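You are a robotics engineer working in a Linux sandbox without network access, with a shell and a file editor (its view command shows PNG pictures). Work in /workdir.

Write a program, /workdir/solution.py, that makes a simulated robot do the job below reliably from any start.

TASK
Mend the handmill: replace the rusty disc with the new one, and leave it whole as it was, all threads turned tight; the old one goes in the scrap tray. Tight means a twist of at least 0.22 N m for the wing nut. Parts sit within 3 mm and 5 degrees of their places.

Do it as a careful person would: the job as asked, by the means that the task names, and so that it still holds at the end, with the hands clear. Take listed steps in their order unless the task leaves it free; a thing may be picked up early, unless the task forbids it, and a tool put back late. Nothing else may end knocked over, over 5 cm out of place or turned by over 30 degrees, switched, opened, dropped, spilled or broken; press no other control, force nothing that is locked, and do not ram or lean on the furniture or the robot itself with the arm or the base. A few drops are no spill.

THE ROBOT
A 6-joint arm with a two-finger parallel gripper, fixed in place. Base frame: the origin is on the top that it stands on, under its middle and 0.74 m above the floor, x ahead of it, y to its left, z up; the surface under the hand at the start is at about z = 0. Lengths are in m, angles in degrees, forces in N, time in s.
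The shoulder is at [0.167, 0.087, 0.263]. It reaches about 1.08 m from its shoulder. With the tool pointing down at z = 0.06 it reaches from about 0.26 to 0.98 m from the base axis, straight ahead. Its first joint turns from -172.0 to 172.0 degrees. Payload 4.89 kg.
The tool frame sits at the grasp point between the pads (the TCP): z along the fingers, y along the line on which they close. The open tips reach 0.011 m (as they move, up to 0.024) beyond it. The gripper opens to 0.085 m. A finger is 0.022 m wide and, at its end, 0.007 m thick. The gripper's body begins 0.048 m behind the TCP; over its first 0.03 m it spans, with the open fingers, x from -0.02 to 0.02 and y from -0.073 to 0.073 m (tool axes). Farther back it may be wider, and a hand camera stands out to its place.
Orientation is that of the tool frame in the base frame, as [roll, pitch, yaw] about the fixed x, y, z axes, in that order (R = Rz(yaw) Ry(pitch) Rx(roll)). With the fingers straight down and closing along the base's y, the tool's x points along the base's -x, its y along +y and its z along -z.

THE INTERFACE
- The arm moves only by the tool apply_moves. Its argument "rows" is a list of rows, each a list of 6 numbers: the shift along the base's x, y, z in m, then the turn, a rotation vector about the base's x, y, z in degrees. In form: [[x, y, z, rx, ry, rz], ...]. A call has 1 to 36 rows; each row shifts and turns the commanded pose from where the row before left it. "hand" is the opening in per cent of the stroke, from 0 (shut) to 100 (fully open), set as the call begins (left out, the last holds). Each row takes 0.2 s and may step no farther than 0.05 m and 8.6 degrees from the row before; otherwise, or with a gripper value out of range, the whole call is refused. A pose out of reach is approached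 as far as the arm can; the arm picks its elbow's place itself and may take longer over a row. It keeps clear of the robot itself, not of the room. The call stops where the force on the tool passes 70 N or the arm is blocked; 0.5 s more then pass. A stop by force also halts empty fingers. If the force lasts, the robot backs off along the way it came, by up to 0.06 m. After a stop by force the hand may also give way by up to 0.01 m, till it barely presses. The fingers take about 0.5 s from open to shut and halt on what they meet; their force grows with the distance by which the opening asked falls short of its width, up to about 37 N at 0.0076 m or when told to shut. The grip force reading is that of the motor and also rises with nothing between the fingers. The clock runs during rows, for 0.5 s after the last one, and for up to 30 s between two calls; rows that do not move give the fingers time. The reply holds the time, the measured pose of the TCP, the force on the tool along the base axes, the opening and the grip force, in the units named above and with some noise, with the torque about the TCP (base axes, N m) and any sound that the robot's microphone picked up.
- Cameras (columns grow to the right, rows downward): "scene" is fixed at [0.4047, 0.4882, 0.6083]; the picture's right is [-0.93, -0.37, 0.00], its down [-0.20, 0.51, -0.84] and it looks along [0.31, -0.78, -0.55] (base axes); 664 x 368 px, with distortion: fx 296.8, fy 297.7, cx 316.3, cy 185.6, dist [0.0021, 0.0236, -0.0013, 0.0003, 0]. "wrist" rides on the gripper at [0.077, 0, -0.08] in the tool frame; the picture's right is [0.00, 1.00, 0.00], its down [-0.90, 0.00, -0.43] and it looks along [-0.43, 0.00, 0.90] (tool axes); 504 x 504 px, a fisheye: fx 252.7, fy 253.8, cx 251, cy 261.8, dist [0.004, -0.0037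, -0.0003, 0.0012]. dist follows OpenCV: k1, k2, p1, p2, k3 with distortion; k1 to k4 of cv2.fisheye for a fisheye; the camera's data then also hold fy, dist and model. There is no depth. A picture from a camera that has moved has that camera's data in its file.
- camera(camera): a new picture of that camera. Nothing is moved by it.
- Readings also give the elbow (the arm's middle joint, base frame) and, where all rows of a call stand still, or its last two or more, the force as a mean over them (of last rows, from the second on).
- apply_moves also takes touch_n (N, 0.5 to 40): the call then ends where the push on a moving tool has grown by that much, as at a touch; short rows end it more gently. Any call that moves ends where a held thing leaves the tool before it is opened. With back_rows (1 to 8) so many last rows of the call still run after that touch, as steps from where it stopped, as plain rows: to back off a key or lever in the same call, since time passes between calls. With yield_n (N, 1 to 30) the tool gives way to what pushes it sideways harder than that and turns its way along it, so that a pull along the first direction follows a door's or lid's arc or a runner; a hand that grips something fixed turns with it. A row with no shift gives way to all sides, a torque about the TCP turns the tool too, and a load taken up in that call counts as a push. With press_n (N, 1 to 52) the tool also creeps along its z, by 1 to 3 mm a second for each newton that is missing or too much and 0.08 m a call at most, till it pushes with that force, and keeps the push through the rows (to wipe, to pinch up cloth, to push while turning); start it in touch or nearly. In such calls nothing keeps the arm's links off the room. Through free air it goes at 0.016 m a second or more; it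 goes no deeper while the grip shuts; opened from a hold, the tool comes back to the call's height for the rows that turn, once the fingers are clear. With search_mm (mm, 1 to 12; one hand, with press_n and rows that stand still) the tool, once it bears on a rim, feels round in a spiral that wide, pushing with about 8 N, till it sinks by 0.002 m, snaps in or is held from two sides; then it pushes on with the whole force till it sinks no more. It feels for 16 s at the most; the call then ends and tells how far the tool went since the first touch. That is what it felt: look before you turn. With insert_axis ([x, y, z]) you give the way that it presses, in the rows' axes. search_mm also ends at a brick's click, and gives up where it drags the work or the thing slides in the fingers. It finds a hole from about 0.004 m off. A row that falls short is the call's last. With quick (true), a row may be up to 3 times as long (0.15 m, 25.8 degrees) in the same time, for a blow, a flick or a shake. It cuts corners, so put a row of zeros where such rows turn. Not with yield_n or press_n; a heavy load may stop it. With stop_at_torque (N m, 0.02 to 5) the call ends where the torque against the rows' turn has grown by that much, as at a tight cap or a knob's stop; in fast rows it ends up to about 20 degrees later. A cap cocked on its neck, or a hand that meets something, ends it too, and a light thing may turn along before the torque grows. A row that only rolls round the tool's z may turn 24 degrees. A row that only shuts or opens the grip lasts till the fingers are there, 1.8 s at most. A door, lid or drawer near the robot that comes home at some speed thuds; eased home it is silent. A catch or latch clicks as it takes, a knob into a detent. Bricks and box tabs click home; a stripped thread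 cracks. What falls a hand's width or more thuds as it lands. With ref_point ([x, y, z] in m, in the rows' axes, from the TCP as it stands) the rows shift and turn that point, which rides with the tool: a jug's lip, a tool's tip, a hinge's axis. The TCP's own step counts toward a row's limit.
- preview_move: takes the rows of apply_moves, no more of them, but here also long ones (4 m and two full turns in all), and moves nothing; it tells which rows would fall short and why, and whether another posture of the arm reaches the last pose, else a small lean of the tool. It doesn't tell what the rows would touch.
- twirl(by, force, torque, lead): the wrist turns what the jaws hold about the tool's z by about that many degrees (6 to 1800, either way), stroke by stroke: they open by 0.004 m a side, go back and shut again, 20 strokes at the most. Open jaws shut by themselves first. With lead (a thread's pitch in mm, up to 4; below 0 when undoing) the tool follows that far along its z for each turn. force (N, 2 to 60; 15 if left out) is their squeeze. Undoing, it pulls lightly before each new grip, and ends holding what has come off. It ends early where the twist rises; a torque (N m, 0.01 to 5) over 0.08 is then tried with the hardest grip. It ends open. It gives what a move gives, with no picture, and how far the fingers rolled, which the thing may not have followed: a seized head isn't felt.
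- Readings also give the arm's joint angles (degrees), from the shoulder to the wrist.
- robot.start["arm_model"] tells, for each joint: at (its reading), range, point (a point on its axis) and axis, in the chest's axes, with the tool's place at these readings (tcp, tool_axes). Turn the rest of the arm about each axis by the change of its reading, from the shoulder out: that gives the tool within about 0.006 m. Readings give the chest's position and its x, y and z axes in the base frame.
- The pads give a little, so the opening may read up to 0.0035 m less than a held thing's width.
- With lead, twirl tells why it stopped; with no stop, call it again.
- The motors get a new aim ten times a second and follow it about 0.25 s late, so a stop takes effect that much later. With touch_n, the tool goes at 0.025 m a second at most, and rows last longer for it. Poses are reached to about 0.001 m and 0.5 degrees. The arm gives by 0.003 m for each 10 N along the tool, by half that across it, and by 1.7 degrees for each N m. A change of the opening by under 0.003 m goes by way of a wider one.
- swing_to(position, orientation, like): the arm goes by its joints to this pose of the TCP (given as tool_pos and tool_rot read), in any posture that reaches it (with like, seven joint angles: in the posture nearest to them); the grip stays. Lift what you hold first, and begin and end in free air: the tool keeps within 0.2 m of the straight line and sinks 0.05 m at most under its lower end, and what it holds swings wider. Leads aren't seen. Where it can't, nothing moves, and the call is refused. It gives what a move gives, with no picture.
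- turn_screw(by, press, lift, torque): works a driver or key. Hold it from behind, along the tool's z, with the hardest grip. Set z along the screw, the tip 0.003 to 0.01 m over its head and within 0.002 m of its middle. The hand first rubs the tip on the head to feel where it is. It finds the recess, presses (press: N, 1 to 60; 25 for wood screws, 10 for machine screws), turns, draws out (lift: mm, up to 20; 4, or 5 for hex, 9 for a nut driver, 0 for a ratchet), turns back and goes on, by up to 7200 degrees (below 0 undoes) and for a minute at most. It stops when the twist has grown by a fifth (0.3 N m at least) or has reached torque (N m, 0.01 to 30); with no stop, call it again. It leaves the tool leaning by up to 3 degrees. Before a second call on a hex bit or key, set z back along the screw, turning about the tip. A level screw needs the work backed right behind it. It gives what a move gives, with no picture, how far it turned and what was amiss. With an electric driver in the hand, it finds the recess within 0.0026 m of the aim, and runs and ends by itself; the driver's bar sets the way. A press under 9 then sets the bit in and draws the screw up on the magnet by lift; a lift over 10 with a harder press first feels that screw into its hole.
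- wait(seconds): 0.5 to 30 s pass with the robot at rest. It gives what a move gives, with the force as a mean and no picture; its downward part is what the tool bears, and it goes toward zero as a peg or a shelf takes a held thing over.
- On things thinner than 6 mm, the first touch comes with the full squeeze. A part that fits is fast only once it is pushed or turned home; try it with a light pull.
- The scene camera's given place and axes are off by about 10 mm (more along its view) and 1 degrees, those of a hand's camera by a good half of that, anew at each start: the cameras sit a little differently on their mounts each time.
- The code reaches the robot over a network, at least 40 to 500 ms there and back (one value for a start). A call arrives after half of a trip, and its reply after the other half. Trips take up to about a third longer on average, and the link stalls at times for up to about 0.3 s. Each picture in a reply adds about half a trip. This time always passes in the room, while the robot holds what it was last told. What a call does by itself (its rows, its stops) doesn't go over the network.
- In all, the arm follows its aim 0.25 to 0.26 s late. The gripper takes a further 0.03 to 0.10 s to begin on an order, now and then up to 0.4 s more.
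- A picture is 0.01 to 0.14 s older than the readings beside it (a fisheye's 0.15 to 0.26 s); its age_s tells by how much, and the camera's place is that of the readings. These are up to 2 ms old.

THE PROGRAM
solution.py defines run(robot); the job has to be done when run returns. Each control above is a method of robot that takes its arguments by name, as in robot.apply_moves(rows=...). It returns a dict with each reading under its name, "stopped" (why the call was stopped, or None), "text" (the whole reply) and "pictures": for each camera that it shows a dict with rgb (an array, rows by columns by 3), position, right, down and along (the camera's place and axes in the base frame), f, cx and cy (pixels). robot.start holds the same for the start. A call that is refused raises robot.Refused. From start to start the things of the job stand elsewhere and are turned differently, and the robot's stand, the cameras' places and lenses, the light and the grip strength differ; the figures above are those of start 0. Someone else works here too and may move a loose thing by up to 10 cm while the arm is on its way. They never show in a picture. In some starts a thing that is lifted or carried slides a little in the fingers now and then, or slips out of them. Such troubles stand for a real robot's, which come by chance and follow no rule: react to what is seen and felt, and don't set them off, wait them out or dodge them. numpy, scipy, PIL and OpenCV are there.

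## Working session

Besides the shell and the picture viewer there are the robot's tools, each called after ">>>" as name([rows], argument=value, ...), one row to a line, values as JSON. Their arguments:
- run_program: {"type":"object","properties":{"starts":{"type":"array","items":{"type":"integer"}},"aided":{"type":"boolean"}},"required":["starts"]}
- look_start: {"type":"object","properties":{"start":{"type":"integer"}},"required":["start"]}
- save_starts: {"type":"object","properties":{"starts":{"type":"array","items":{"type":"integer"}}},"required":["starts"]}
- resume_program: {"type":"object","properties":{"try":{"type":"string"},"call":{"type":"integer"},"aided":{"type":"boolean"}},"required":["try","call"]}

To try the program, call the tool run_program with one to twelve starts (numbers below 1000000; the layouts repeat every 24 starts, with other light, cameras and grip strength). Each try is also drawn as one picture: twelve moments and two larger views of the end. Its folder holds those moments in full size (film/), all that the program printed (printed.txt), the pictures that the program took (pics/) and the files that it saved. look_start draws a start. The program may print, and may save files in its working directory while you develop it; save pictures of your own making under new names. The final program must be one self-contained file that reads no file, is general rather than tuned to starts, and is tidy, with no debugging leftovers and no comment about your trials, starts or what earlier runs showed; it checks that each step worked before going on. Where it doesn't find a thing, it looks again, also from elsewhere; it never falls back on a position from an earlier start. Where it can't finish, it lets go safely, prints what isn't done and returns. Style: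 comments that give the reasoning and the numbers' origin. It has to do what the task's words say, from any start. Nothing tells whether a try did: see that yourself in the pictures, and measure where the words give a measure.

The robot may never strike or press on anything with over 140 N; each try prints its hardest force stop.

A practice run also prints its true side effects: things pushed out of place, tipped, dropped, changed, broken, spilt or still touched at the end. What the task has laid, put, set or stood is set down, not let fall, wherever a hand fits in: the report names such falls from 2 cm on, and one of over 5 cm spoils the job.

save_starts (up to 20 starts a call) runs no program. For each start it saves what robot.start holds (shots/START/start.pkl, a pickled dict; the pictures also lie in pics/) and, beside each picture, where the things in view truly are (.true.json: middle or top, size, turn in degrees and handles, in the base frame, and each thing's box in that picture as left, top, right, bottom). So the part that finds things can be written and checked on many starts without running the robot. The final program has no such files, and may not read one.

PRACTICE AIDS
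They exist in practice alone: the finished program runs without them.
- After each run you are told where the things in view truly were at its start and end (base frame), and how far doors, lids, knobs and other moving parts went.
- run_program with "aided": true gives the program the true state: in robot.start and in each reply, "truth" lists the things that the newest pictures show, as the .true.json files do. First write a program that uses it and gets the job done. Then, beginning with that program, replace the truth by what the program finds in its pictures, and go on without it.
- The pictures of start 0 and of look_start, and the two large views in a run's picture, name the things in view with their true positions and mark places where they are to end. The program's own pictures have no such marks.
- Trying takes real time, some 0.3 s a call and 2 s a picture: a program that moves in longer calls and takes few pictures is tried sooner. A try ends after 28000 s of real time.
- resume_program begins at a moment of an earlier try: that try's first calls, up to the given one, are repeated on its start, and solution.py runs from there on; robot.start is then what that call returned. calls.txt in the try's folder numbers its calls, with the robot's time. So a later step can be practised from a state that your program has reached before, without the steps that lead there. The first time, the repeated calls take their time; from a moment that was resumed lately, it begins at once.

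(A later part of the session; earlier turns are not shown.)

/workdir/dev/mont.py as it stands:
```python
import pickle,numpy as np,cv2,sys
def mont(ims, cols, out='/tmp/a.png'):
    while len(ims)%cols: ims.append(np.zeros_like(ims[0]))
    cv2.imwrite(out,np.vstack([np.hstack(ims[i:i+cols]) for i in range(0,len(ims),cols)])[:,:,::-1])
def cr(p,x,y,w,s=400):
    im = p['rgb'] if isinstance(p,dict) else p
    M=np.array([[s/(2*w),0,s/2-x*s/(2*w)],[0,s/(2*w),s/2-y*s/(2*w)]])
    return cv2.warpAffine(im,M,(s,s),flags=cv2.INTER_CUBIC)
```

```bash
cd /workdir && cat dev/p1.py dev/p2.py
```

```text
"""Mend the handmill: swap its rusty disc for the new one and screw it together again.

Lengths are in m and angles in degrees unless noted; the shapes of the parts are in mm.
"""
import itertools

import cv2
import numpy as np
from scipy import ndimage
from scipy.optimize import least_squares
from scipy.spatial import ConvexHull
from scipy.spatial.transform import Rotation as Rot


# ---------------------------------------------------------------- geometry

UP = np.array([0.0, 0.0, 1.0])


def wrap(angle, period=360.0):
    return (angle + period / 2) % period - period / 2


def turn(axis, angle):
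    return Rot.from_euler(axis, angle, degrees=True).as_matrix()


def heading(angle):
    return turn('z', angle)[:, 0]


def bearing(vector):
    return np.degrees(np.arctan2(vector[1], vector[0]))


def apart(a, b):
    """Distance seen from above."""
    return np.linalg.norm(np.asarray(a)[..., :2] - np.asarray(b)[..., :2], axis=-1)


class Pose:
    """A rigid placement: calling it maps points, multiplying chains placements."""

    def __init__(self, t=(0, 0, 0), R=np.eye(3)):
        self.t, self.R = np.array(t, float), np.array(R, float)
        self.yaw = bearing(self.R[:, 0])
        self.tilt = np.degrees(np.arccos(np.clip(self.R[2, 2], -1, 1)))

    def __call__(self, points):
        return np.asarray(points) @ self.R.T + self.t

    def __mul__(self, other):
        return Pose(self(other.t), self.R @ other.R)

    def inv(self):
        return Pose(-self.R.T @ self.t, self.R.T)


def level(t, yaw):
    return Pose(t, turn('z', yaw))


# ---------------------------------------------------------------- the parts

BRIGHT, DULL, VAGUE = 1, 2, 3  # stands out from the wood / does not / is not to be trusted


class Solid:
    """A convex piece of a part, given by its corners in mm."""

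    def __init__(self, corners, finish=BRIGHT):
        self.corners, self.finish = np.array(corners, float) / 1000, finish
        planes = np.unique(ConvexHull(self.corners).equations.round(7), axis=0)
        self.normals, self.offsets = planes[:, :3], planes[:, 3]
        self.middle = (self.corners.min(0) + self.corners.max(0)) / 2
        self.radius = np.linalg.norm(self.corners - self.middle, axis=1).max()


def rod(rings, x=0, finish=BRIGHT, sides=20):
    """An upright turned piece; rings are (radius, z)."""
    angles = np.arange(sides) * 2 * np.pi / sides
    return Solid([(x + r * np.cos(a), r * np.sin(a), z) for r, z in rings for a in angles], finish)


def pipe(rings, z):
    """A turned piece that lies along y; rings are (radius, y)."""
    angles = np.arange(20) * np.pi / 10
    return Solid([(r * np.cos(a), y, z + r * np.sin(a)) for r, y in rings for a in angles])


def box(xs, ys, zs, finish=BRIGHT):
    return Solid(list(itertools.product(xs, ys, zs)), finish)


# Sizes are measured from close pictures. A part's origin is the middle of its foot, with x
# along the nut's wings, the yoke's bar or the mill's two studs.
WING = ((6, 3), (17, 10), (21, 16), (21, 19.5), (15.5, 24), (11, 20), (6, 10))
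NUT = [rod([(7.5, 0), (7.5, 12)]), rod([(4.3, -0.05), (4.3, 12.05)], 0, DULL),
       *(Solid([(side * x, y, z) for y in (-2.5, 2.5) for x, z in WING]) for side in (-1, 1))]
YOKE = [box((-56, 56), (-8.5, 8.5), (36, 49.5)), rod([(13, 34.5), (13, 51)]),
        rod([(4, 51), (4, 62)]), box((-3.5, 3.5), (-14, 14), (60, 75)),
        *(rod([(11, 0), (11, 50)], x) for x in (-64, 64)),
        *(rod([(4.6, -0.05), (4.6, 50.05)], x, DULL) for x in (-64, 64))]
BODY = [rod([(49, 74), (49, 86)], sides=40), box((-78, 78), (-13.5, 13.5), (66, 76)),
        box((-36, 36), (108, 116), (16, 82)), pipe([(14, 0), (14, 80)], 47),
        pipe([(14, 80), (18, 108)], 47), pipe([(17, -45), (22, -76)], 47),
        *(rod([(4, 76), (4, 142)], x) for x in (-64, 64))]
PLATE, HUB = [(45, 0), (45, 4.5), (16, 9)], [(16, 5), (16, 26)]
DISC = [rod(PLATE, sides=40), rod(HUB, 0, VAGUE)]
DULL_DISC = [rod(PLATE, 0, DULL, 40), rod(HUB, 0, DULL)]
TRAY = [box((-85, 85), (-75, 75), (0, 24))]
BOARD = [box((-130, 130), (-150, 150), (0, 10))]

DISC_SEAT, YOKE_SEAT = Pose((0, 0, 0.086)), Pose((0, 0, 0.078))  # in the mill's frame
NUT_SEATS = [Pose((-0.064, 0, 0.128)), Pose((0.064, 0, 0.128))]
WHOLE_MILL = [(BODY, Pose()), (DULL_DISC, DISC_SEAT), (YOKE, YOKE_SEAT),
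              *((NUT, seat) for seat in NUT_SEATS)]


def trace(eye, rays, scene):
    """Cast rays into a list of (solids, pose): the depth, item and finish that each meets."""
    shape, rays = rays.shape[:-1], rays.reshape(-1, 3)
    depth, owner = np.full(len(rays), np.inf), np.full(len(rays), -1)
    look = np.zeros(len(rays), int)
    for item, (solids, pose) in enumerate(scene):
        origin, d = pose.inv()(eye), rays @ pose.R
        for solid in solids:
            c = solid.middle - origin
            near = np.flatnonzero(c @ c - (d @ c) ** 2 < solid.radius ** 2)
            slope = d[near] @ solid.normals.T + 1e-12
            t = -(solid.normals @ origin + solid.offsets) / slope
            front = np.where(slope < 0, t, -np.inf)
            enter, leave = front.max(1), np.where(slope > 0, t, np.inf).min(1)
            hit = (enter > 0) & (enter < leave) & (enter < depth[near])
            i, face = near[hit], front[hit].argmax(1)
            depth[i], owner[i], look[i] = enter[hit], item, solid.finish
            if solid.finish == BRIGHT:  # steel that mirrors the table takes on its colour
                bounce = rays[i, 2] - 2 * slope[hit, face] * (solid.normals[face] @ pose.R[2])
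                look[i[bounce < -0.55]] = DULL
    return depth.reshape(shape), owner.reshape(shape), look.reshape(shape)


# ---------------------------------------------------------------- pictures

def sample(image, px):
    px = px.astype(np.float32)
    return cv2.remap(image, px[..., 0], px[..., 1], cv2.INTER_LINEAR)


def grid(centre, half, cell, z=0.0):
    """The points of a square plan around centre."""
    steps = np.arange(-round(half / cell), round(half / cell) + 1) * cell
    x, y = np.meshgrid(centre[0] + steps, centre[1] + steps)
    return np.dstack([x, y, np.full_like(x, z)])


def ramp(value, none, full):
    return np.clip((value - none) / (full - none), 0, 1).astype(np.float32)


class View:
    """A picture with its camera and the colour maps that tell the things apart."""

    def __init__(self, picture, fix=np.zeros(6)):
        self.picture = picture
        self.focal = np.array([picture['f'], picture.get('fy', picture['f'])])
        self.centre = np.array([picture['cx'], picture['cy']])
        self.fisheye = picture.get('model') == 'fisheye'
        self.radial = np.array(picture['dist'][:4 if self.fisheye else 2])
        self.hand = []
        self.mount(fix)
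        r, g, b = np.moveaxis(cv2.GaussianBlur(picture['rgb'].astype('f4'), (0, 0), 0.6) + 4, 2, 0)
        self.light = np.log((r + g + b) / 3)
        self.tint = np.dstack([r - 1.08 * b, b])  # first layer: zero on steel, however bright
        # log(R/B) is near 0.1 on steel and over 0.45 on wood and rust; log(R/G) less half of
        # that is about -0.04 on the table, 0.03 on the board, 0.1 on rust and 0.4 on the tray.
        self.warm = np.log(r / b)
        self.ruddy = np.log(r / g) - self.warm / 2
        wood = self.ruddy[(self.warm > 0.45) & (self.ruddy < 0.02)]
        if wood.size > 5000:  # the table gives away the camera's colour cast
            self.ruddy -= np.percentile(wood, 30) + 0.045
        y, x = np.indices(r.shape)
        self.seen = np.ones(r.shape, np.float32)
        self.clear = self.seen
        if self.fisheye:  # the image circle; the fingers stand in its lower two fifths
            self.seen = (np.hypot(x - self.centre[0], y - self.centre[1]) < 255).astype('f4')
            self.clear = self.seen * (y < self.centre[1] + 45)

    def mount(self, fix):
        """Place the camera, with a shift and turn of its own axes as the correction."""
        axes = np.column_stack([self.picture[key] for key in ('right', 'down', 'along')])
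        axes = Rot.from_matrix(axes).as_matrix()
        self.eye = self.picture['position'] + axes @ fix[:3]
        self.axes = axes @ Rot.from_rotvec(fix[3:]).as_matrix()

    def stretch(self, t):
        return 1 + t * t * np.polyval(self.radial[::-1], t * t)

    def project(self, points):
        q = (np.asarray(points) - self.eye) @ self.axes
        r = np.hypot(q[..., 0], q[..., 1]) + 1e-12
        t = np.minimum(np.arctan2(r, q[..., 2]), 1.3)
        t = t if self.fisheye else np.tan(t)
        return q[..., :2] * (t * self.stretch(t) / r)[..., None] * self.focal + self.centre

    def rays(self, px):
        m = (np.asarray(px, float) - self.centre) / self.focal
        t = r = np.linalg.norm(m, axis=-1, keepdims=True) + 1e-12
        for _ in range(4):
            t = r / self.stretch(t)
        t = t if self.fisheye else np.arctan(t)
        return np.concatenate([m * np.sin(t) / r, np.cos(t)], -1) @ self.axes.T

    def on_table(self, px):
        d = self.rays(px)
        return self.eye - d * self.eye[2] / np.minimum(d[..., 2:], -1e-3)


def steel(view):
    return ramp(view.warm, 0.46, 0.18)


def red(view):
    return ramp(view.ruddy, 0.18, 0.3)


def rust(view):
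    return ramp(view.ruddy, 0.01, 0.08) * ramp(view.warm, 0.25, 0.4) * (1 - red(view))


def table_wood(view):
    return ramp(view.ruddy, 0.012, -0.012) * ramp(view.warm, 0.3, 0.4)


def board_wood(view):
    return ramp(view.ruddy, -0.012, 0.012) * ramp(view.warm, 0.25, 0.35) * (1 - red(view))


def plan(views, colour, points):
    """A colour map at these points: 0.5 where all views show it, -0.5 where none does."""
    total, weight = 0, 0
    for view in views:
        px = view.project(points)
        total = total + sample((colour(view) - 0.5) * view.clear, px)
        weight = weight + sample(view.clear, px)
    return total / np.maximum(weight, 1)


def likeness(views, colour, scene, centre, half, cell, yaws):
    """How well a level thing would match at each yaw and each cell of a square, up to 1.

    The thing's top view is cut into layers, and each is compared with the pictures as they
    fall on a plane at that height: the colour should be on the thing and not just beside it.
    """
    size = max(apart(pose(s.corners), (0, 0)).max() for solids, pose in scene for s in solids)
    rays = grid((0, 0), size + 5 * cell, cell, -9.0)  # seen from 9 m above
    depth, _, look = trace(9 * UP, rays / np.linalg.norm(rays, axis=2, keepdims=True), scene)
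    inside = (look == BRIGHT) | (look == VAGUE)
    distance, nearest = ndimage.distance_transform_edt(~inside, return_indices=True)
    beside = (distance > 1) & (distance <= 4.5)
    weights = (inside / inside.sum() - beside / beside.sum()).astype(np.float32)
    layers = np.round((9 - depth[tuple(nearest)]) / (3 * cell)) * 3 * cell
    margin = len(weights) // 2
    scores = 0
    for z in np.unique(layers[weights != 0]):
        shown = plan(views, colour, grid(centre, (round(half / cell) + margin) * cell, cell, centre[2] + z))
        spins = (cv2.getRotationMatrix2D((margin, margin), -float(yaw), 1) for yaw in yaws)
        stencils = (cv2.warpAffine(weights * (layers == z), spin, weights.shape) for spin in spins)
        scores = scores + np.array([cv2.matchTemplate(shown, s, cv2.TM_CCORR) for s in stencils])
    return scores


def spot(views, cues, centre, half, cell, yaws=(0,), count=1, spacing=0.05):
    """The best few places for a thing as (score, pose); its cues are (colour, scene) pairs."""
    scores = np.mean([likeness(views, *cue, centre, half, cell, yaws) for cue in cues], axis=0)
    points, found = grid(centre, half, cell, centre[2]), []
    for _ in range(count):
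        k, y, x = np.unravel_index(scores.argmax(), scores.shape)
        found.append((float(scores[k, y, x]), level(points[y, x], yaws[k])))
        scores[:, apart(points, points[y, x]) < spacing] = -1
    return found


def outline(view, scene, own):
    """Points on the borders where the first items of a scene show steel, and the way out of it."""
    corners = view.project(np.vstack([pose(s.corners) for solids, pose in scene[:own] for s in solids]))
    low, high = np.maximum(corners.min(0) - 8, 0), np.minimum(corners.max(0) + 8, view.seen.shape[::-1])
    if (high - low).min() < 8:
        return np.zeros((0, 3)), np.zeros((0, 2))
    step = max(0.5, np.sqrt(np.prod(high - low)) / 220)
    px = np.dstack(np.meshgrid(np.arange(low[0], high[0], step), np.arange(low[1], high[1], step)))
    depth, owner, look = trace(view.eye, view.rays(px), scene)
    mine = ((look == BRIGHT) & (owner < own)).astype(np.float32)
    vague = (look == VAGUE) | ((look == BRIGHT) & (owner >= own)) | (sample(view.seen, px) < 1)
    vague = ndimage.maximum_filter(vague, 2 * int(2.5 / step) + 1)
    gy, gx = np.gradient(cv2.GaussianBlur(mine, (0, 0), 1.5))
    edge = (mine > ndimage.binary_erosion(mine, border_value=1)) & ~vague & (np.hypot(gx, gy) > 0.15)
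    out = -np.c_[gx[edge], gy[edge]]
    out /= np.linalg.norm(out, axis=1, keepdims=True)
    border = px[edge] + out * step / 2 * np.abs(out).max(1, keepdims=True)
    return view.eye + view.rays(border) * depth[edge][:, None], out


def edges(view, px, out, reach):
    """How many pixels along out the picture turns from steel to wood, and whether it does."""
    s = np.arange(-reach - 2, reach + 2.01, 0.5)
    tint, blue = np.moveaxis(sample(view.tint, px[:, None] + s[None, :, None] * out[:, None]), 2, 0)
    rise, s = tint[:, 4:] - tint[:, :-4], s[3:-3]
    a, b, c = rise[:, :-2], rise[:, 1:-1], rise[:, 2:]
    peaks = (b >= a) & (b > c) & (b > 0.11 * blue[:, 6:])
    best = (peaks * b * np.exp(-0.5 * (s / reach) ** 2)).argmax(1)
    a, b, c, found = (m[np.arange(len(px)), best] for m in (a, b, c, peaks))
    return s[best] + 0.5 * np.clip(0.5 * (a - c) / np.minimum(a - 2 * b + c, -1e-6), -1, 1), found


def fit(views, parts, start, play, others=(), axes=np.eye(3), reaches=(8, 4, 2.5, 2)):
    """Move parts, a list of (solids, pose), as one till their outline meets that in the views.

    play is how far they may be from start: mm along and degrees about the given axes.
    others hide them or stand behind them. Returns the pose and the share of outline that fits.
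    """
    play = np.array(play) * np.repeat([0.001, np.pi / 180], 3)

    def moved(x):
        step = x[:6] * play
        return Pose(start.t + axes @ step[:3], Rot.from_rotvec(axes @ step[3:]).as_matrix() @ start.R)

    def across(x):  # the last unknown is the tenths of a pixel by which blur swells the steel
        pose = moved(x)
        return np.concatenate([(v.project(pose(p)) * out).sum(1) for v, p, out in marks]) + 0.1 * x[6]

    x = np.zeros(7)
    for reach in reaches:
        pose, marks = moved(x), []
        for view in views:
            scene = [(solids, pose * place) for solids, place in parts] + list(others) + view.hand
            points, out = outline(view, scene, len(parts))
            if len(points):
                marks.append((view, pose.inv()(points), out))
        if not marks:
            return pose, 0.0
        for width in (reach, max(2, reach / 2)):
            found = [edges(v, v.project(moved(x)(p)), out, width) for v, p, out in marks]
            offset, ok = map(np.concatenate, zip(*found))
            aim = across(x) - 0.1 * x[6] + offset
            for _ in range(4):  # Gauss-Newton; some ten neighbouring points tell as much as one
                miss = across(x) - aim
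                slope = np.column_stack([(across(x + d * 1e-3) - aim - miss) * 1e3 for d in np.eye(7)])
                weighted = slope.T * (0.1 * ok / (1 + (4 * miss / width) ** 2))
                x = x - np.linalg.solve(weighted @ slope + np.eye(7), weighted @ miss + x)
    return moved(x), float(np.mean(ok & (abs(across(x) - aim) < 1.2)))


def along_ribs(views, pose):
    """Turn a disc's pose onto its eight ribs; every other one is square to its hole."""
    angle, r = np.meshgrid(np.radians(np.arange(0, 360, 0.5)), np.arange(23, 40))
    points = pose(np.dstack([r * np.cos(angle), r * np.sin(angle), 12.5 - 0.155 * r]) / 1000)
    lines = 0
    for view in views:
        light = sample(view.light, view.project(points))
        lines = lines + abs(light - ndimage.median_filter(light, (1, 41), mode='wrap')).mean(0)
    lines = ndimage.gaussian_filter1d(lines.reshape(8, -1).sum(0), 4, mode='wrap')
    return pose * level((0, 0, 0), wrap(lines.argmax() / 2, 45))


def grain_matches(views, centre, reach):
    """Pixels at which two views show the same grain of the table, away from the mill at centre."""
    cell, half = 0.0012, 12
    points, margin = grid(centre, 0.36, cell), half + reach
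    usable = np.pad(apart(points, centre)[margin:-margin, margin:-margin] > 0.16, margin)
    maps = []
    for view in views:
        px = view.project(points)
        light = sample(view.light, px)
        grain = cv2.GaussianBlur(light, (0, 0), 0.6) - cv2.GaussianBlur(light, (0, 0), 4)
        shown = ndimage.minimum_filter(sample(view.clear, px), 2 * half + 1) > 0.99
        maps.append((np.clip(grain, -0.06, 0.06), shown & usable))
    matches = []
    for i, j in itertools.combinations(range(len(views)), 2):
        (first, first_shown), (second, second_shown) = maps[i], maps[j]
        corners = cv2.goodFeaturesToTrack(first, 250, 0.01, 14, blockSize=15,
                                          mask=(first_shown & second_shown).astype(np.uint8))
        pairs = []
        for x, y in () if corners is None else corners[:, 0].astype(int):
            scores = cv2.matchTemplate(second[y - margin:y + margin + 1, x - margin:x + margin + 1],
                                       first[y - half:y + half + 1, x - half:x + half + 1],
                                       cv2.TM_CCOEFF_NORMED)
            _, top, _, (u, v) = cv2.minMaxLoc(scores)
            if top < 0.7 or not (0 < u < 2 * reach and 0 < v < 2 * reach):
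                continue
            n = scores[v - 1:v + 2, u - 1:u + 2]
            skew = (n[0, 2] + n[2, 0] - n[2, 2] - n[0, 0]) / 4
            bend = [[2 * top - n[1, 2] - n[1, 0], skew], [skew, 2 * top - n[2, 1] - n[0, 1]]]
            if np.linalg.eigvalsh(bend)[0] > 0.02:  # a peak, not a ridge along the grain
                peak = np.linalg.solve(bend, [n[1, 2] - n[1, 0], n[2, 1] - n[0, 1]]) / 2 + (u, v)
                pairs.append((points[y, x], points[y, x] + np.r_[(peak - reach) * cell, 0]))
        if pairs:
            here, there = np.swapaxes(pairs, 0, 1)
            matches.append((views[i], views[i].project(here), views[j], views[j].project(there)))
    return matches


def calibrate(views, centre):
    """Find how the wrist camera really sits, by making the table agree between the views.

    Returns the correction for View.mount and the number of matches that bear it out.
    """
    def misses(fix):
        for view in views:
            view.mount(fix)
        return np.concatenate([(b.project(a.on_table(here)) - there).ravel() for a, here, b, there in matches])

    fix = np.zeros(6)
    for reach, scales in ((24, (3, 1, 0.4)), (4, (0.3,))):
        matches = grain_matches(views, centre, reach)
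        if not matches:
            return fix, 0
        for scale in scales:
            fix = least_squares(misses, fix, loss='cauchy', f_scale=scale, x_scale=0.01).x
        agree = np.sum(np.linalg.norm(misses(fix).reshape(-1, 2), axis=1) < 0.8)
    return fix, int(agree)


def fingers(gap):
    """The room that the fingers take in the tool's frame, with a little to spare."""
    inner, tip = gap * 500 - 0.5, fingertips(gap) * 1000 + 1
    pads = [box((-12, 12), (side * inner, side * (inner + 11)), (-25, tip), VAGUE) for side in (-1, 1)]
    links = [box((-16, 16), (side * (inner + 4), side * (inner + 24)), (-50, tip - 24), VAGUE) for side in (-1, 1)]
    return pads + links


def fingertips(gap):
    """How far the fingers reach beyond the tool point: 24 mm shut, 22 half open, 11 open."""
    return 0.024 - 0.013 * (max(gap, 0) / 0.085) ** 2.7
```

```bash
cd /workdir && cat dev/dbg.py dev/L.py; ls runs/016_start1; wc runs/016_start*/log.txt; grep -v '^  #' runs/016_start1/log.txt | cut -c1-220
```

```text
# ================= development harness =================
import pickle as _pk, sys as _sys, traceback as _tb, time as _time
np.set_printoptions(suppress=True, precision=1, linewidth=200)
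_LOG = open('log.txt', 'w'); _PICS = []; _S = {'truth': None, 't': 0, 'n': 0, 'job': None}
def _log(*a): print(*a, file=_LOG, flush=True)
def _P(p): return 'None' if p is None else f'<{p.t[0]*1e3:.1f} {p.t[1]*1e3:.1f} {p.t[2]*1e3:.1f} y{p.yaw:.1f} t{p.tilt:.1f}>'
def _stack():
    return '.'.join(f.name for f in _tb.extract_stack()[:-2] if f.name in _NAMES and f.name not in ('mend', 'do', 'look_from', 'go', 'move', 'fetch', 'shift'))[-48:]
class _Proxy:
    def __init__(s, r): s.r = r; s.start = r.start; s.Refused = r.Refused
    def preview_move(s, **k): _S['n'] += 1; return s.r.preview_move(**k)
    def camera(s, **k):
        _S['n'] += 1; o = s.r.camera(**k); p = dict(o['pictures'][k['camera']]); j = _S['job']
        T = o.get('truth'); _S['truth'] = T['things'] if isinstance(T, dict) else T
        p.update(tool=(j.arm.tool.t, j.arm.tool.R), gap=j.arm.gap, truth=_S['truth'], tag=_stack(), fix=j.fix, time=_S['t'])
        p['rgb'] = cv2.imencode('.png', p['rgb'])[1]; _PICS.append(p); return o
    def apply_moves(s, **k):
        _S['n'] += 1; o = s.r.apply_moves(**k); _S['t'] = o['time']; rows = np.array(k['rows'])
        extra = [l for l in o['text'].split('\n') if not l.startswith(('time', 'tool_', 'force', 'mean force', 'wrist_', 'finger_', 'gripper_', 'joint', 'elbow', 'chest'))]
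        extra = ' '.join(extra).replace("the force on the tool changed by as much as was asked; the commanded pose now lies on the row's line, as far along as the tool got", 'TOUCH')
        opt = ' '.join(f'{a[:5]}={v:.3g}' for a, v in k.items() if a != 'rows' and np.isscalar(v))
        f = o.get('mean force', o['force'])
        _log(f"  #{_S['n']} {o['time']:.0f}s {_stack()} n{len(rows)} dz{rows[:,2].sum()*1e3:.1f} rz{rows[:,5].sum():.0f} {opt} -> {np.array(o['tool_pos'])*1e3} j{o['joint angles'][-1]:.1f} F{np.array(f)} T{o['wrist_torque']} g{o['finger_gap']*1e3:.1f}/{o['gripper_force']:.0f} {extra[:260]}")
        return o
def _err(name, pose, period=360):
    c = [t for t in _S['truth'] or [] if name in t['name'] and 'centre' in t]
    if not c or pose is None: return ''
    h = {'wing nut': .012, 'yoke': .039}.get(name, .013); q = pose((0, 0, h)); t = min(c, key=lambda t: np.linalg.norm(q - t['centre']))
    return f"err {(q - t['centre'])*1e3} yaw {wrap(pose.yaw - t['yaw'], period):.1f} truetilt {t['tilt']}"
def _after(name, job, a, r):
    if name == 'locate_mill':
        c = [t for t in _S['truth'] or [] if 'body' in t['name']]
        return _P(job.mill) + (f" err {(job.mill((0,.0095,.07)) - c[0]['centre'])*1e3} {wrap(job.mill.yaw - c[0]['yaw']):.1f}" if c else '')
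    if name == 'locate': return f'{a[0].name} {_P(a[0].pose)} {_err(a[0].name, a[0].pose, a[0].period)}'
    if name == 'nut_on': return f'{_P(r)} {_err("wing nut", r, 180)} {getattr(job, "shares", "")}'
    if name == 'sits_well': return f'{a[0].name} {r} ' + (f'{_P(job.change[0])} {job.change[1]:.2f} ' if hasattr(job, 'change') else '') + 'held:' + _err(a[0].name, job.arm.tool * job.held, a[0].period)
    if name == 'survey': return f'fix {job.fix*1e3} tray {_P(job.tray)} new {_P(job.new.pose)}'
    if name == 'free_place': return f'{r*1e3}'
    if name == 'make_out': return f'{_P(r[0])} {r[1]:.2f}'
    return f'{getattr(a[0], "name", a[0] if np.isscalar(a[0]) else "") if a else ""} {_P(r) if isinstance(r, Pose) else r if np.isscalar(r) or isinstance(r, tuple) else ""}'
_NAMES = {n for c in (Job, Arm) for n in vars(c) if not n.startswith('_')}
def _wrap(name):
    f = getattr(Job, name)
    def g(job, *a, **k):
        try: r = f(job, *a, **k)
        except (Slipped, Stuck) as e: _log(f"{_S['t']:.0f}s {name} RAISED {type(e).__name__} {e}"); raise
        _log(f"{_S['t']:.0f}s {name}: {_after(name, job, a, r)}"); return r
    setattr(Job, name, g)
for _n in [n for n in vars(Job) if n in _NAMES and n not in ('picture', 'look_from', 'look_round', 'look_at', 'awkward', 'room', 'assembly', 'surroundings', 'unclaimed', 'best', 'clear', 'go', 'lying_about', 'fetch', 'regrip', 'mend', 'set_down')]: _wrap(_n)
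_init = Job.__init__
def _init2(job, robot): _init(job, robot); _S['job'] = job
Job.__init__ = _init2
_fit = fit
def fit(views, parts, *a, **k):
    r = _fit(views, parts, *a, **k)
    if len(parts) > 1 or parts[0][0] is BODY: _log(f'    fit {_P(r[0])} {r[1]:.2f}')
    return r
_run = run
def run(robot):
    try: _run(_Proxy(robot))
    except Exception: print(_tb.format_exc()[-400:])
    finally:
        j = _S['job']; print('t', _S['t'], 'calls', _S['n'])
        _pk.dump(_PICS, open('pics.pkl', 'wb')); _pk.dump({k: v for k, v in vars(j).items() if isinstance(v, np.ndarray)}, open('maps.pkl', 'wb'))
import sys,pickle,json,time,os,glob; sys.path.insert(0,'/workdir/dev')
exec(''.join(open(f'/workdir/dev/{f}.py').read() for f in ('p1','p2','p3','p4','ov')))
from mont import *
np.set_printoptions(suppress=True,precision=1,linewidth=200)
def load(run):
    P=pickle.load(open(f'/workdir/runs/{run}/pics.pkl','rb'))
    for p in P: p['rgb']=cv2.imdecode(p['rgb'],1)
    return P
def V(p,fix=None):
    v=View(p,p['fix'] if fix is None else fix); v.tool=Pose(*p['tool']); v.hand=[(fingers(p['gap']),v.tool)]; return v
def tru(p,name): return [t for t in p['truth'] if name in t['name'] and 'centre' in t]
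def tpose(t):
    h={'wing nut':.012,'mill yoke':.039,'handmill body':0.07}.get(t['name'],.013)
    return level(t['centre'],t['yaw'])*Pose((0,-0.0095*(h==0.07),-h))
R=lambda p:f'<{(p.t*1000)} y{p.yaw:.1f} t{p.tilt:.1f}>'
calls.txt
film
film.png
log.txt
maps.pkl
pics
pics.pkl
printed.txt
solution.py
   684  15612  97174 runs/016_start0/log.txt
   409   7248  46570 runs/016_start1/log.txt
   174   3229  20504 runs/016_start10/log.txt
   285   5104  32214 runs/016_start3/log.txt
  1552  31193 196462 total
1s find_mill:  <434.0 -72.0 0.0 y-80.0 t0.0>
33s map_table:  
33s survey: fix [ 1.2  1.2 11.9 10.8  5.1 -4.1] tray <618.0 -287.0 0.0 y120.0 t0.0> new <294.0 176.0 5.0 y0.0 t0.0>
    fit <437.7 -71.0 0.0 y-76.6 t0.0> 0.66
40s locate_mill: <437.7 -71.0 0.0 y-76.6 t0.0> err [0.9 1.2 0. ] -0.6
43s nut_on: <422.5 -9.2 127.1 y-76.1 t0.0> err [ 1.5  0.8 -0.9] yaw -0.1 truetilt 0 [0.78, 0.8, 0.1, 0.07, 0.12, 0.07, 0.08, 0.14, 0.21, 0.21, 0.13, 0.78]
43s roll_range:  (-170, 170, 0)
153s unscrew: wing nut True
153s sits_well: wing nut True <0.8 -0.2 1.1 y0.0 t1.8> 0.59 held:err [-1.3 -0.6  0.1] yaw -0.0 truetilt 0
153s free_place: [ 313. -282.    0.]
162s park: wing nut True
162s move: wing nut 
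    fit <435.6 -69.6 0.0 y-76.2 t0.0> 0.68
167s locate_mill: <435.6 -69.6 0.0 y-76.2 t0.0> err [-0.2  1.7  0. ] -0.2
170s nut_on: <450.7 -132.3 127.9 y-74.5 t0.0> err [-0.3  0.7 -0.1] yaw 1.5 truetilt 0 [0.69, 0.69, 0.13, 0.07, 0.08, 0.15, 0.14, 0.18, 0.15, 0.1, 0.09, 0.68]
170s roll_range:  (-170, 170, 0)
281s unscrew: wing nut True
281s sits_well: wing nut True <0.5 -0.9 -0.6 y-0.0 t1.0> 0.64 held:err [ 0.5 -0.  -0.8] yaw 1.6 truetilt 0
281s free_place: [513. 163.   0.]
290s park: wing nut True
290s move: wing nut 
    fit <435.5 -70.1 0.0 y-76.1 t0.0> 0.68
295s locate_mill: <435.5 -70.1 0.0 y-76.1 t0.0> err [-0.3  1.2  0. ] -0.1
303s take: yoke True
303s sits_well: yoke True <-0.3 -0.2 0.1 y-0.0 t0.6> 0.63 held:err [0.3 0.6 0. ] yaw 0.0 truetilt 0
303s free_place: [458. 323.   0.]
312s park: yoke True
312s move: yoke 
    fit <435.3 -70.1 0.0 y-76.2 t0.0> 0.72
318s locate_mill: <435.3 -70.1 0.0 y-76.2 t0.0> err [-0.5  1.2  0. ] -0.2
324s take: rusty disc True
328s locate_tray:  
337s make_out: <624.8 -293.0 9.0 y0.0 t0.0> 0.64
337s locate: rusty disc <624.8 -293.0 9.0 y0.0 t0.0> err [-0.2 -0.   5. ] yaw 0.0 truetilt 0
337s scrap: rusty disc True
337s move: rusty disc 
    fit <435.8 -69.4 0.0 y-76.2 t0.0> 0.59
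342s locate_mill: <435.8 -69.4 0.0 y-76.2 t0.0> err [0.1 1.8 0. ] -0.2
348s make_out: <297.4 172.7 10.7 y8.6 t0.0> 1.00
348s locate: new disc <297.4 172.7 10.7 y8.6 t0.0> err [0.4 1.7 0.7] yaw -0.4 truetilt 0
356s take: new disc True
361s sits_well: new disc True <-0.1 1.2 -0.4 y0.0 t0.1> 0.92 held:err [ 0.5 -0.3  0.2] yaw -0.9 truetilt 0
381s fit_part: new disc True
381s move: new disc 
    fit <435.5 -69.9 0.0 y-76.1 t0.0> 0.58
384s locate_mill: <435.5 -69.9 0.0 y-76.1 t0.0> err [-0.3  1.4  0. ] -0.1
391s make_out: <459.3 323.6 -0.2 y159.7 t0.0> 0.79
391s locate: yoke <459.3 323.6 -0.2 y159.7 t0.0> err [ 0.3  0.6 -0.2] yaw -0.3 truetilt 0
402s take: yoke True
407s sits_well: yoke True <0.5 0.7 1.2 y-0.0 t0.3> 0.64 held:err [ 0.2 -0.  -0.5] yaw -0.3 truetilt 0
418s fit_part: yoke True
418s move: yoke 
    fit <435.3 -69.3 0.0 y-76.2 t0.0> 0.50
    fit <435.3 -69.3 0.0 y-76.2 t0.0> 0.50
420s locate_mill: <435.3 -69.3 0.0 y-76.2 t0.0> err [-0.5  2.  -0. ] -0.2
426s make_out: <313.0 -280.4 -3.9 y59.6 t0.0> 0.85
426s locate: wing nut <313.0 -280.4 -3.9 y59.6 t0.0> err [-0.   0.6 -3.9] yaw -0.4 truetilt 0
433s take: wing nut True
433s roll_range:  (-170, 170, 0)
440s sits_well: wing nut False <0.4 0.7 4.6 y0.0 t1.2> 0.76 held:err [ 0.7 -0.6  0.7] yaw 0.1 truetilt 0
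440s sits_well: wing nut True <0.0 0.6 0.7 y0.0 t0.2> 0.78 held:err [ 0.7 -0.6  0.7] yaw 0.1 truetilt 0
440s free_place: [298. 233.  10.]
449s park: wing nut True
449s screw_on: wing nut False
452s make_out: <296.0 233.3 10.9 y100.5 t0.0> 0.77
452s locate: wing nut <296.0 233.3 10.9 y100.5 t0.0> err [1.  0.3 0.9] yaw 0.5 truetilt 0
459s take: wing nut True
459s roll_range:  (-170, 170, 0)
464s sits_well: wing nut True <-0.6 -0.3 -1.4 y-0.0 t0.2> 0.77 held:err [ 0.9 -0.   1.4] yaw 0.1 truetilt 1
590s screw_on: wing nut True
590s move: wing nut 
    fit <436.0 -70.0 0.0 y-76.1 t0.0> 0.46
    fit <436.0 -70.0 0.0 y-76.1 t0.0> 0.46
594s locate_mill: <436.0 -70.0 0.0 y-76.1 t0.0> err [ 0.3  0.3 -0. ] -0.1
598s make_out: <513.3 164.8 -0.7 y138.0 t0.0> 0.78
598s locate: wing nut <513.3 164.8 -0.7 y138.0 t0.0> err [ 0.3  1.8 -0.7] yaw 0.0 truetilt 0
606s take: wing nut True
606s roll_range:  (-170, 170, 0)
616s sits_well: wing nut False <-0.3 0.3 -4.2 y0.0 t3.4> 0.74 held:err [ 0.5 -0.6  0.4] yaw -0.3 truetilt 0
616s sits_well: wing nut True <-0.2 0.3 -0.4 y0.0 t1.1> 0.74 held:err [ 0.5 -0.6  0.4] yaw -0.3 truetilt 0
616s free_place: [298. 233.  10.]
626s park: wing nut True
626s screw_on: wing nut False
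629s make_out: <297.9 234.2 9.8 y100.1 t0.0> 0.77
629s locate: wing nut <297.9 234.2 9.8 y100.1 t0.0> err [-0.1  0.2 -0.2] yaw 0.1 truetilt 0
635s take: wing nut True
635s roll_range:  (-170, 170, 0)
640s sits_well: wing nut True <-0.3 -0.5 -1.6 y0.0 t3.1> 0.71 held:err [ 0.3 -0.2  1.3] yaw -0.2 truetilt 0
759s screw_on: wing nut True
759s move: wing nut 
    fit <436.2 -69.7 0.0 y-76.1 t0.0> 0.45
    fit <436.2 -69.7 0.0 y-76.1 t0.0> 0.45
762s locate_mill: <436.2 -69.7 0.0 y-76.1 t0.0> err [ 0.4  0.5 -0. ] -0.1
```

```bash
cd /workdir && awk '/356s take/,/420s locate_mill/' runs/016_start1/log.txt | cut -c1-330 | grep -v look_at; echo ......; awk '/464s sits_well/,/590s screw_on/' runs/016_start1/log.txt | cut -c1-400
```

```text
  #181 356s take n4 dz30.0 rz0  -> [297.7 170.9  73.4] j-0.2 F[ 0.   0.  -3.5] T[-0.01, -0.02, -0.01] g32.1/41 
356s take: new disc True
  #183 361s fit_part.travel n20 dz75.8 rz-40  -> [436.1 -71.1 148.6] j-0.4 F[ 0.8 -0.1 -2.9] T[0.0, -0.02, -0.03] g32.1/41 
361s sits_well: new disc True <-0.1 1.2 -0.4 y0.0 t0.1> 0.92 held:err [ 0.5 -0.3  0.2] yaw -0.9 truetilt 0
  #185 363s fit_part.weigh n3 dz0.0 rz0  -> [436.1 -70.9 148.7] j-0.4 F[ 0.1 -0.1 -3.5] T[-0.02, -0.02, -0.03] g32.1/41 
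  #186 365s fit_part.feel_down n13 dz-37.5 rz0 touch=4 -> [434.7 -70.5 132.1] j-0.4 F[ 1.4 -0.7 -2.1] T[-0.03, -0.07, -0.02] g32.1/41 stopped in row 8: TOUCH
  #187 366s fit_part.weigh n3 dz0.0 rz0  -> [434.8 -70.5 132.2] j-0.4 F[ 0.6 -0.1 -3. ] T[-0.01, 0.02, 0.0] g32.1/41 
  #188 367s fit_part n1 dz6.0 rz0  -> [434.5 -70.5 138.2] j-0.4 F[-0.1 -0.1 -3.3] T[0.0, 0.0, 0.01] g32.1/41 
  #189 368s fit_part n6 dz3.3 rz45  -> [435.4 -69.8 143.4] j-44.9 F[-0.2 -0.1 -3.1] T[0.04, 0.03, -0.02] g32.1/40 
  #190 370s fit_part.weigh n3 dz0.0 rz0  -> [435.4 -69.8 143.2] j-44.8 F[-0.1  0.2 -3.2] T[0.02, -0.03, 0.01] g32.1/41 
  #191 372s fit_part.feel_down n10 dz-29.0 rz0 touch=4 -> [435.9 -70.6 129.8] j-44.8 F[-0.4 -0.5 -2.9] T[-0.05, -0.02, -0.03] g32.1/41 stopped in row 6: TOUCH
  #192 373s fit_part.weigh n3 dz0.0 rz0  -> [435.9 -70.6 129.8] j-44.8 F[ 0.3 -0.4 -3.3] T[-0.02, 0.04, 0.02] g32.1/41 
  #193 378s fit_part n3 dz0.0 rz0 press=8 searc=3 -> [434.6 -71.8 118.9] j-44.3 F[-0.5 -0.8  2.5] T[0.02, -0.05, 0.0] g32.1/41 the tool went since the first touch: [-0.0009, -0.0011, -0.0002] stopped in row 3: it sank and bears again, or is held from two sides; the commanded pose is now the measured one
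  #194 378s fit_part.feel_down n6 dz-18.0 rz0 touch=4 -> [434.6 -71.9 118.8] j-44.2 F[ 1.1 -0.4 -2.4] T[-0.03, -0.03, -0.01] g32.1/41 stopped in row 2: TOUCH
  #195 380s fit_part.open n1 dz0.0 rz0 hand=56.5 -> [434.6 -71.9 118.8] j-44.2 F[ 0.6 -0.2 -0.6] T[-0.04, -0.02, 0.01] g48.6/0 
  #196 381s fit_part n3 dz40.0 rz0  -> [434.9 -72.3 159.5] j-44.3 F[0.3 0.4 0.7] T[0.01, -0.02, 0.02] g48.6/0 
381s fit_part: new disc True
381s move: new disc 
    fit <435.5 -69.9 0.0 y-76.1 t0.0> 0.58
384s locate_mill: <435.5 -69.9 0.0 y-76.1 t0.0> err [-0.3  1.4  0. ] -0.1
391s make_out: <459.3 323.6 -0.2 y159.7 t0.0> 0.79
391s locate: yoke <459.3 323.6 -0.2 y159.7 t0.0> err [ 0.3  0.6 -0.2] yaw -0.3 truetilt 0
  #206 396s take.travel n23 dz-31.6 rz-104 hand=30.6 -> [459.4 322.5 114.1] j-45.9 F[ 0.4  0.  -0.6] T[-0.01, -0.01, 0.01] g26.4/0 
  #207 398s take.feel_down n7 dz-30.0 rz0 touch=5 -> [460.  323.6  84.1] j-45.8 F[ 0.1 -0.6  0.2] T[0.0, -0.02, 0.03] g26.4/0 
  #208 400s take.grip n3 dz0.0 rz0 hand=0 -> [460.  323.6  84.2] j-45.8 F[-0.1  0.1  0.3] T[-0.01, 0.05, 0.01] g8.0/41 
  #209 402s take n10 dz72.0 rz0  -> [460.1 322.9 156. ] j-45.9 F[ 0.2 -0.4 -2.2] T[0.02, -0.03, -0.02] g8.0/41 
402s take: yoke True
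  #211 407s fit_part.travel n18 dz85.7 rz-56  -> [436.7 -70.  241.8] j-44.6 F[ 1.  -0.6 -2.6] T[0.01, -0.02, 0.01] g8.0/41 
407s sits_well: yoke True <0.5 0.7 1.2 y-0.0 t0.3> 0.64 held:err [ 0.2 -0.  -0.5] yaw -0.3 truetilt 0
  #213 408s fit_part.weigh n3 dz0.0 rz0  -> [436.7 -69.9 241.9] j-44.6 F[ 0.1 -0.1 -2.5] T[0.0, 0.01, 0.01] g8.0/41 
  #214 414s fit_part.feel_down n29 dz-85.9 rz0 touch=4 -> [435.6 -69.9 162.4] j-44.7 F[ 0.   0.6 -2.6] T[0.01, -0.03, 0.0] g8.0/41 stopped in row 29: TOUCH
  #215 416s fit_part.weigh n3 dz0.0 rz0  -> [435.6 -69.9 162.5] j-44.7 F[ 0.1 -0.3 -2.8] T[0.02, -0.01, -0.01] g8.0/41 
  #216 417s fit_part.open n1 dz0.0 rz0 hand=28.2 -> [435.7 -69.9 162.5] j-44.7 F[ 0.   0.2 -0.7] T[0.0, 0.03, 0.02] g23.5/0 
  #217 418s fit_part n3 dz40.0 rz0  -> [434.7 -69.1 202. ] j-44.6 F[-0.4 -0.3 -0.8] T[0.0, -0.03, -0.03] g23.5/0 
418s fit_part: yoke True
418s move: yoke 
......
464s sits_well: wing nut True <-0.6 -0.3 -1.4 y-0.0 t0.2> 0.77 held:err [ 0.9 -0.   1.4] yaw 0.1 truetilt 1
  #250 465s screw_on.weigh n3 dz0.0 rz0  -> [418.7  -6.9 182. ] j-170.0 F[ 0.3  0.1 -0.4] T[0.0, 0.01, 0.0] g41.7/40 
  #251 467s screw_on.feel_down n10 dz-28.0 rz0 touch=3 -> [419.8  -7.6 167.3] j-170.1 F[ 0.5 -1.3  0.5] T[0.02, -0.03, -0.02] g41.7/41 stopped in row 7: TOUCH
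  #252 472s screw_on n3 dz0.0 rz0 press=8 searc=3 -> [420.6  -9.1 163.1] j-170.3 F[-1.  -0.4  7. ] T[0.0, 0.02, -0.01] g41.7/41 the tool went since the first touch: [0.0005, -0.0014, -0.0041] stopped in row 3: it sank and bears again, or is held from two sides; the commanded pose is now the measured one
  #253 477s screw_on n23 dz0.0 rz-340 press=5 stop_=0.15 -> [420.4  -9.1 161.9] j170.0 F[ 0.6 -0.5  4.5] T[-0.02, -0.01, 0.04] g41.7/41 
  #254 478s screw_on.weigh n3 dz0.0 rz0  -> [420.4  -9.1 161.9] j170.0 F[-0.1 -0.3  4.2] T[0.02, -0.01, 0.02] g41.7/41 
  #255 480s screw_on n4 dz4.0 rz0  -> [420.4  -9.1 161.9] j169.7 F[ 1.6 -0.6 -5.7] T[-0.01, -0.02, -0.03] g41.7/40 
  #256 483s screw_on.regrip.open n12 dz-5.6 rz180 hand=65.9 -> [419.5  -8.  159.1] j-10.2 F[ 0.  -0.2 -0.4] T[-0.02, -0.01, -0.05] g56.5/0 
  #257 485s screw_on.regrip.grip n3 dz0.0 rz0 hand=35.3 -> [419.8  -8.7 159.9] j-10.2 F[-0.9 -2.1  1.4] T[0.01, 0.04, 0.02] g41.8/41 
  #258 487s screw_on n10 dz0.0 rz-180 stop_=0.12 -> [420.5  -9.1 159.1] j169.5 F[ 1.2 -8.   2. ] T[0.14, -0.04, 0.02] g41.8/41 
  #259 491s screw_on.regrip.open n12 dz-0.6 rz180 hand=65.9 -> [419.7  -8.2 158.6] j-10.7 F[-0.6  0.5 -0.3] T[0.02, -0.01, 0.02] g56.3/0 
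  #260 492s screw_on.regrip.grip n3 dz0.0 rz0 hand=35.3 -> [419.6  -8.7 158.6] j-10.8 F[-1.9 -2.5  0.8] T[-0.05, 0.0, 0.01] g41.7/41 
  #261 496s screw_on n10 dz0.0 rz-180 stop_=0.12 -> [420.4  -9.  158. ] j168.8 F[ 0.6 -0.8 -0.3] T[0.02, -0.03, 0.01] g41.7/41 
  #262 500s screw_on.regrip.open n12 dz-0.6 rz180 hand=65.9 -> [419.7  -7.8 158.3] j-10.3 F[0.  0.4 0. ] T[0.01, -0.02, 0.01] g56.6/0 
  #263 501s screw_on.regrip.grip n3 dz0.0 rz0 hand=35.3 -> [419.4  -8.7 157.8] j-10.4 F[-0.8 -2.3  0.9] T[0.02, 0.03, 0.0] g41.5/41 
  #264 504s screw_on n10 dz0.0 rz-180 stop_=0.12 -> [420.4  -9.  157.2] j169.4 F[ 0.5 -0.4 -0.8] T[0.0, -0.04, -0.01] g41.5/41 
  #265 508s screw_on.regrip.open n12 dz-0.6 rz180 hand=65.9 -> [420.2  -9.2 157. ] j-10.5 F[-0.1  0.2 -0.2] T[0.02, -0.02, -0.01] g56.2/0 
  #266 510s screw_on.regrip.grip n3 dz0.0 rz0 hand=35.3 -> [420.2  -9.  157.1] j-10.5 F[0.2 1.  0.9] T[0.0, 0.03, 0.01] g41.8/41 
  #267 513s screw_on n10 dz0.0 rz-180 stop_=0.12 -> [419.7  -8.8 156.3] j169.1 F[ 0.2 -0.6 -0.7] T[0.0, -0.01, 0.0] g41.8/41 
  #268 517s screw_on.regrip.open n12 dz-0.6 rz180 hand=65.9 -> [420.   -9.9 156.4] j-10.9 F[-0.1  0.   0.2] T[0.01, 0.0, 0.02] g56.4/0 
  #269 518s screw_on.regrip.grip n3 dz0.0 rz0 hand=35.3 -> [420.2  -9.  156.6] j-11.0 F[1.1 2.9 0.8] T[0.08, -0.06, 0.05] g41.6/41 
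  #270 522s screw_on n10 dz0.0 rz-180 stop_=0.12 -> [419.6  -8.7 156. ] j169.2 F[0.1 0.3 0.2] T[0.04, -0.06, -0.01] g41.6/41 
  #271 525s screw_on.regrip.open n12 dz-0.6 rz180 hand=65.9 -> [419.4  -8.5 157.1] j-10.6 F[0.  0.7 0.2] T[0.01, -0.01, 0.01] g56.3/0 
  #272 526s screw_on.regrip.grip n3 dz0.0 rz0 hand=35.3 -> [419.3  -8.8 157.4] j-10.7 F[-0.8 -0.8  1.1] T[-0.03, -0.01, 0.01] g41.6/41 
  #273 529s screw_on n10 dz0.0 rz-180 stop_=0.12 -> [420.5  -9.  156.7] j169.1 F[ 1.9 -2.7 -0.2] T[0.02, 0.0, 0.01] g41.6/41 
  #274 533s screw_on.regrip.open n12 dz-0.6 rz180 hand=65.9 -> [419.6  -9.5 154.8] j-10.8 F[-0.9  0.  -0.4] T[0.03, -0.01, 0.06] g56.7/0 
  #275 535s screw_on.regrip.grip n3 dz0.0 rz0 hand=35.3 -> [419.7  -9.  155.1] j-10.8 F[-1.2  1.7  0.9] T[0.03, -0.01, 0.02] g41.4/40 
  #276 537s screw_on n10 dz0.0 rz-180 stop_=0.12 -> [419.8  -9.  154.4] j169.3 F[-2.4  2.6 -0.2] T[-0.05, -0.04, 0.03] g41.4/40 
  #277 540s screw_on.regrip.open n12 dz-0.6 rz180 hand=65.9 -> [419.9  -8.7 155.1] j-10.7 F[-1.   0.5  0.5] T[0.02, -0.02, -0.02] g56.6/0 
  #278 542s screw_on.regrip.grip n3 dz0.0 rz0 hand=35.3 -> [419.9  -8.8 155. ] j-10.1 F[-0.1 -0.1  0.6] T[0.02, 0.03, 0.03] g41.4/41 
  #279 544s screw_on n10 dz0.0 rz-180 stop_=0.12 -> [419.5  -8.8 154.4] j169.4 F[-0.1  0.6  0.2] T[0.01, 0.0, -0.02] g41.4/41 
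  #280 548s screw_on.regrip.open n12 dz-0.6 rz180 hand=65.9 -> [420.   -9.3 153.8] j-10.9 F[-0.3 -0.5  1.6] T[0.03, 0.02, -0.02] g56.2/0 
  #281 549s screw_on.regrip.grip n3 dz0.0 rz0 hand=35.3 -> [420.   -8.8 154. ] j-10.8 F[0.4 2.1 0.9] T[0.04, 0.0, -0.02] g41.8/41 
  #282 557s screw_on n33 dz0.0 rz-180 stop_=0.12 -> [419.5  -8.6 153.5] j169.4 F[ 0.6 -0.5 -0.5] T[-0.03, -0.01, -0.04] g41.8/40 
  #283 560s screw_on.regrip.open n12 dz-0.6 rz180 hand=65.9 -> [419.5  -8.6 153.9] j-10.2 F[0.5 0.2 0.5] T[0.0, 0.0, 0.01] g56.3/0 
  #284 562s screw_on.regrip.grip n3 dz0.0 rz0 hand=35.3 -> [419.5  -8.7 154.2] j-10.2 F[0.1 0.2 1.4] T[0.04, 0.02, 0.03] g41.7/41 
  #285 569s screw_on n32 dz0.0 rz-180 stop_=0.12 -> [419.4  -8.6 153.6] j169.4 F[-0.1  0.3  0.2] T[-0.02, 0.02, -0.03] g41.7/41 
  #286 572s screw_on.regrip.open n12 dz-0.6 rz180 hand=65.9 -> [419.5  -8.3 153.3] j-10.4 F[ 0.2 -0.3  1.1] T[-0.02, 0.03, 0.01] g56.4/0 
  #287 574s screw_on.regrip.grip n3 dz0.0 rz0 hand=35.3 -> [419.3  -8.5 153.3] j-10.7 F[-0.8 -0.7  0.8] T[-0.02, -0.01, 0.04] g41.6/41 
  #288 576s screw_on n33 dz0.0 rz-180 stop_=0.12 -> [419.3  -8.5 153.3] j16.9 F[ 0.6 -0.5 -0.2] T[0.11, 0.0, -0.09] g41.6/40 stopped in row 6: the torque grew by the amount asked; the commanded pose is now the measured one
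  #289 576s screw_on n2 dz0.0 rz-2  -> [419.3  -8.5 153.3] j18.4 F[ 0.7  1.  -0.3] T[-0.07, -0.03, 0.12] g41.6/41 
  #290 577s screw_on n2 dz0.0 rz-2  -> [419.3  -8.5 153.2] j20.4 F[ 0.  -0.7  1.3] T[-0.16, 0.03, 0.17] g41.6/41 
  #291 578s screw_on n2 dz0.0 rz-2  -> [419.3  -8.5 153.2] j22.3 F[1.6 0.4 0.3] T[-0.1, -0.01, 0.2] g41.6/41 
  #292 580s screw_on n2 dz0.0 rz-2  -> [419.3  -8.5 153.2] j24.2 F[ 2.5 -0.5 -5.6] T[0.06, -0.04, 0.05] g41.6/40 
  #293 581s screw_on n2 dz0.0 rz-2  -> [419.3  -8.5 153.2] j25.8 F[-0.2  0.  -3.1] T[0.19, -0.15, 0.01] g41.6/40 
  #294 582s screw_on n2 dz0.0 rz-2  -> [419.3  -8.5 153.3] j27.7 F[ 0.8 -0.5 -5.7] T[-0.16, 0.13, 0.22] g41.6/41 
  #295 583s screw_on n2 dz0.0 rz-2  -> [419.3  -8.5 153.3] j29.7 F[-1.1 -0.6 -3.7] T[0.2, -0.24, 0.1] g41.6/41 
  #296 584s screw_on n2 dz0.0 rz-2  -> [419.3  -8.5 153.4] j31.4 F[-1.   0.4 -3.8] T[0.19, -0.19, 0.06] g41.6/40 
  #297 585s screw_on n2 dz0.0 rz-2  -> [419.3  -8.5 153.4] j33.1 F[-1.2 -0.5  0. ] T[-0.17, 0.16, 0.27] g41.6/40 
  #298 586s screw_on n2 dz0.0 rz-2  -> [419.3  -8.5 153.4] j35.0 F[ 0.3  0.7 -3.6] T[0.05, -0.09, 0.33] g41.6/41 
  #299 587s screw_on n2 dz0.0 rz-2  -> [419.3  -8.6 153.5] j36.8 F[ 3.1 -1.9 -3.6] T[-0.14, 0.21, 0.4] g41.6/41 
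  #300 589s screw_on.open n1 dz0.0 rz0 hand=65.9 -> [419.4  -8.7 152.3] j37.4 F[-0.3  0.2  0. ] T[0.02, 0.02, -0.01] g56.6/0 
  #301 590s screw_on n3 dz40.0 rz0  -> [419.1  -8.7 192.8] j37.3 F[-0.3 -0.2 -0.1] T[-0.03, 0.0, 0.0] g56.6/0 
```

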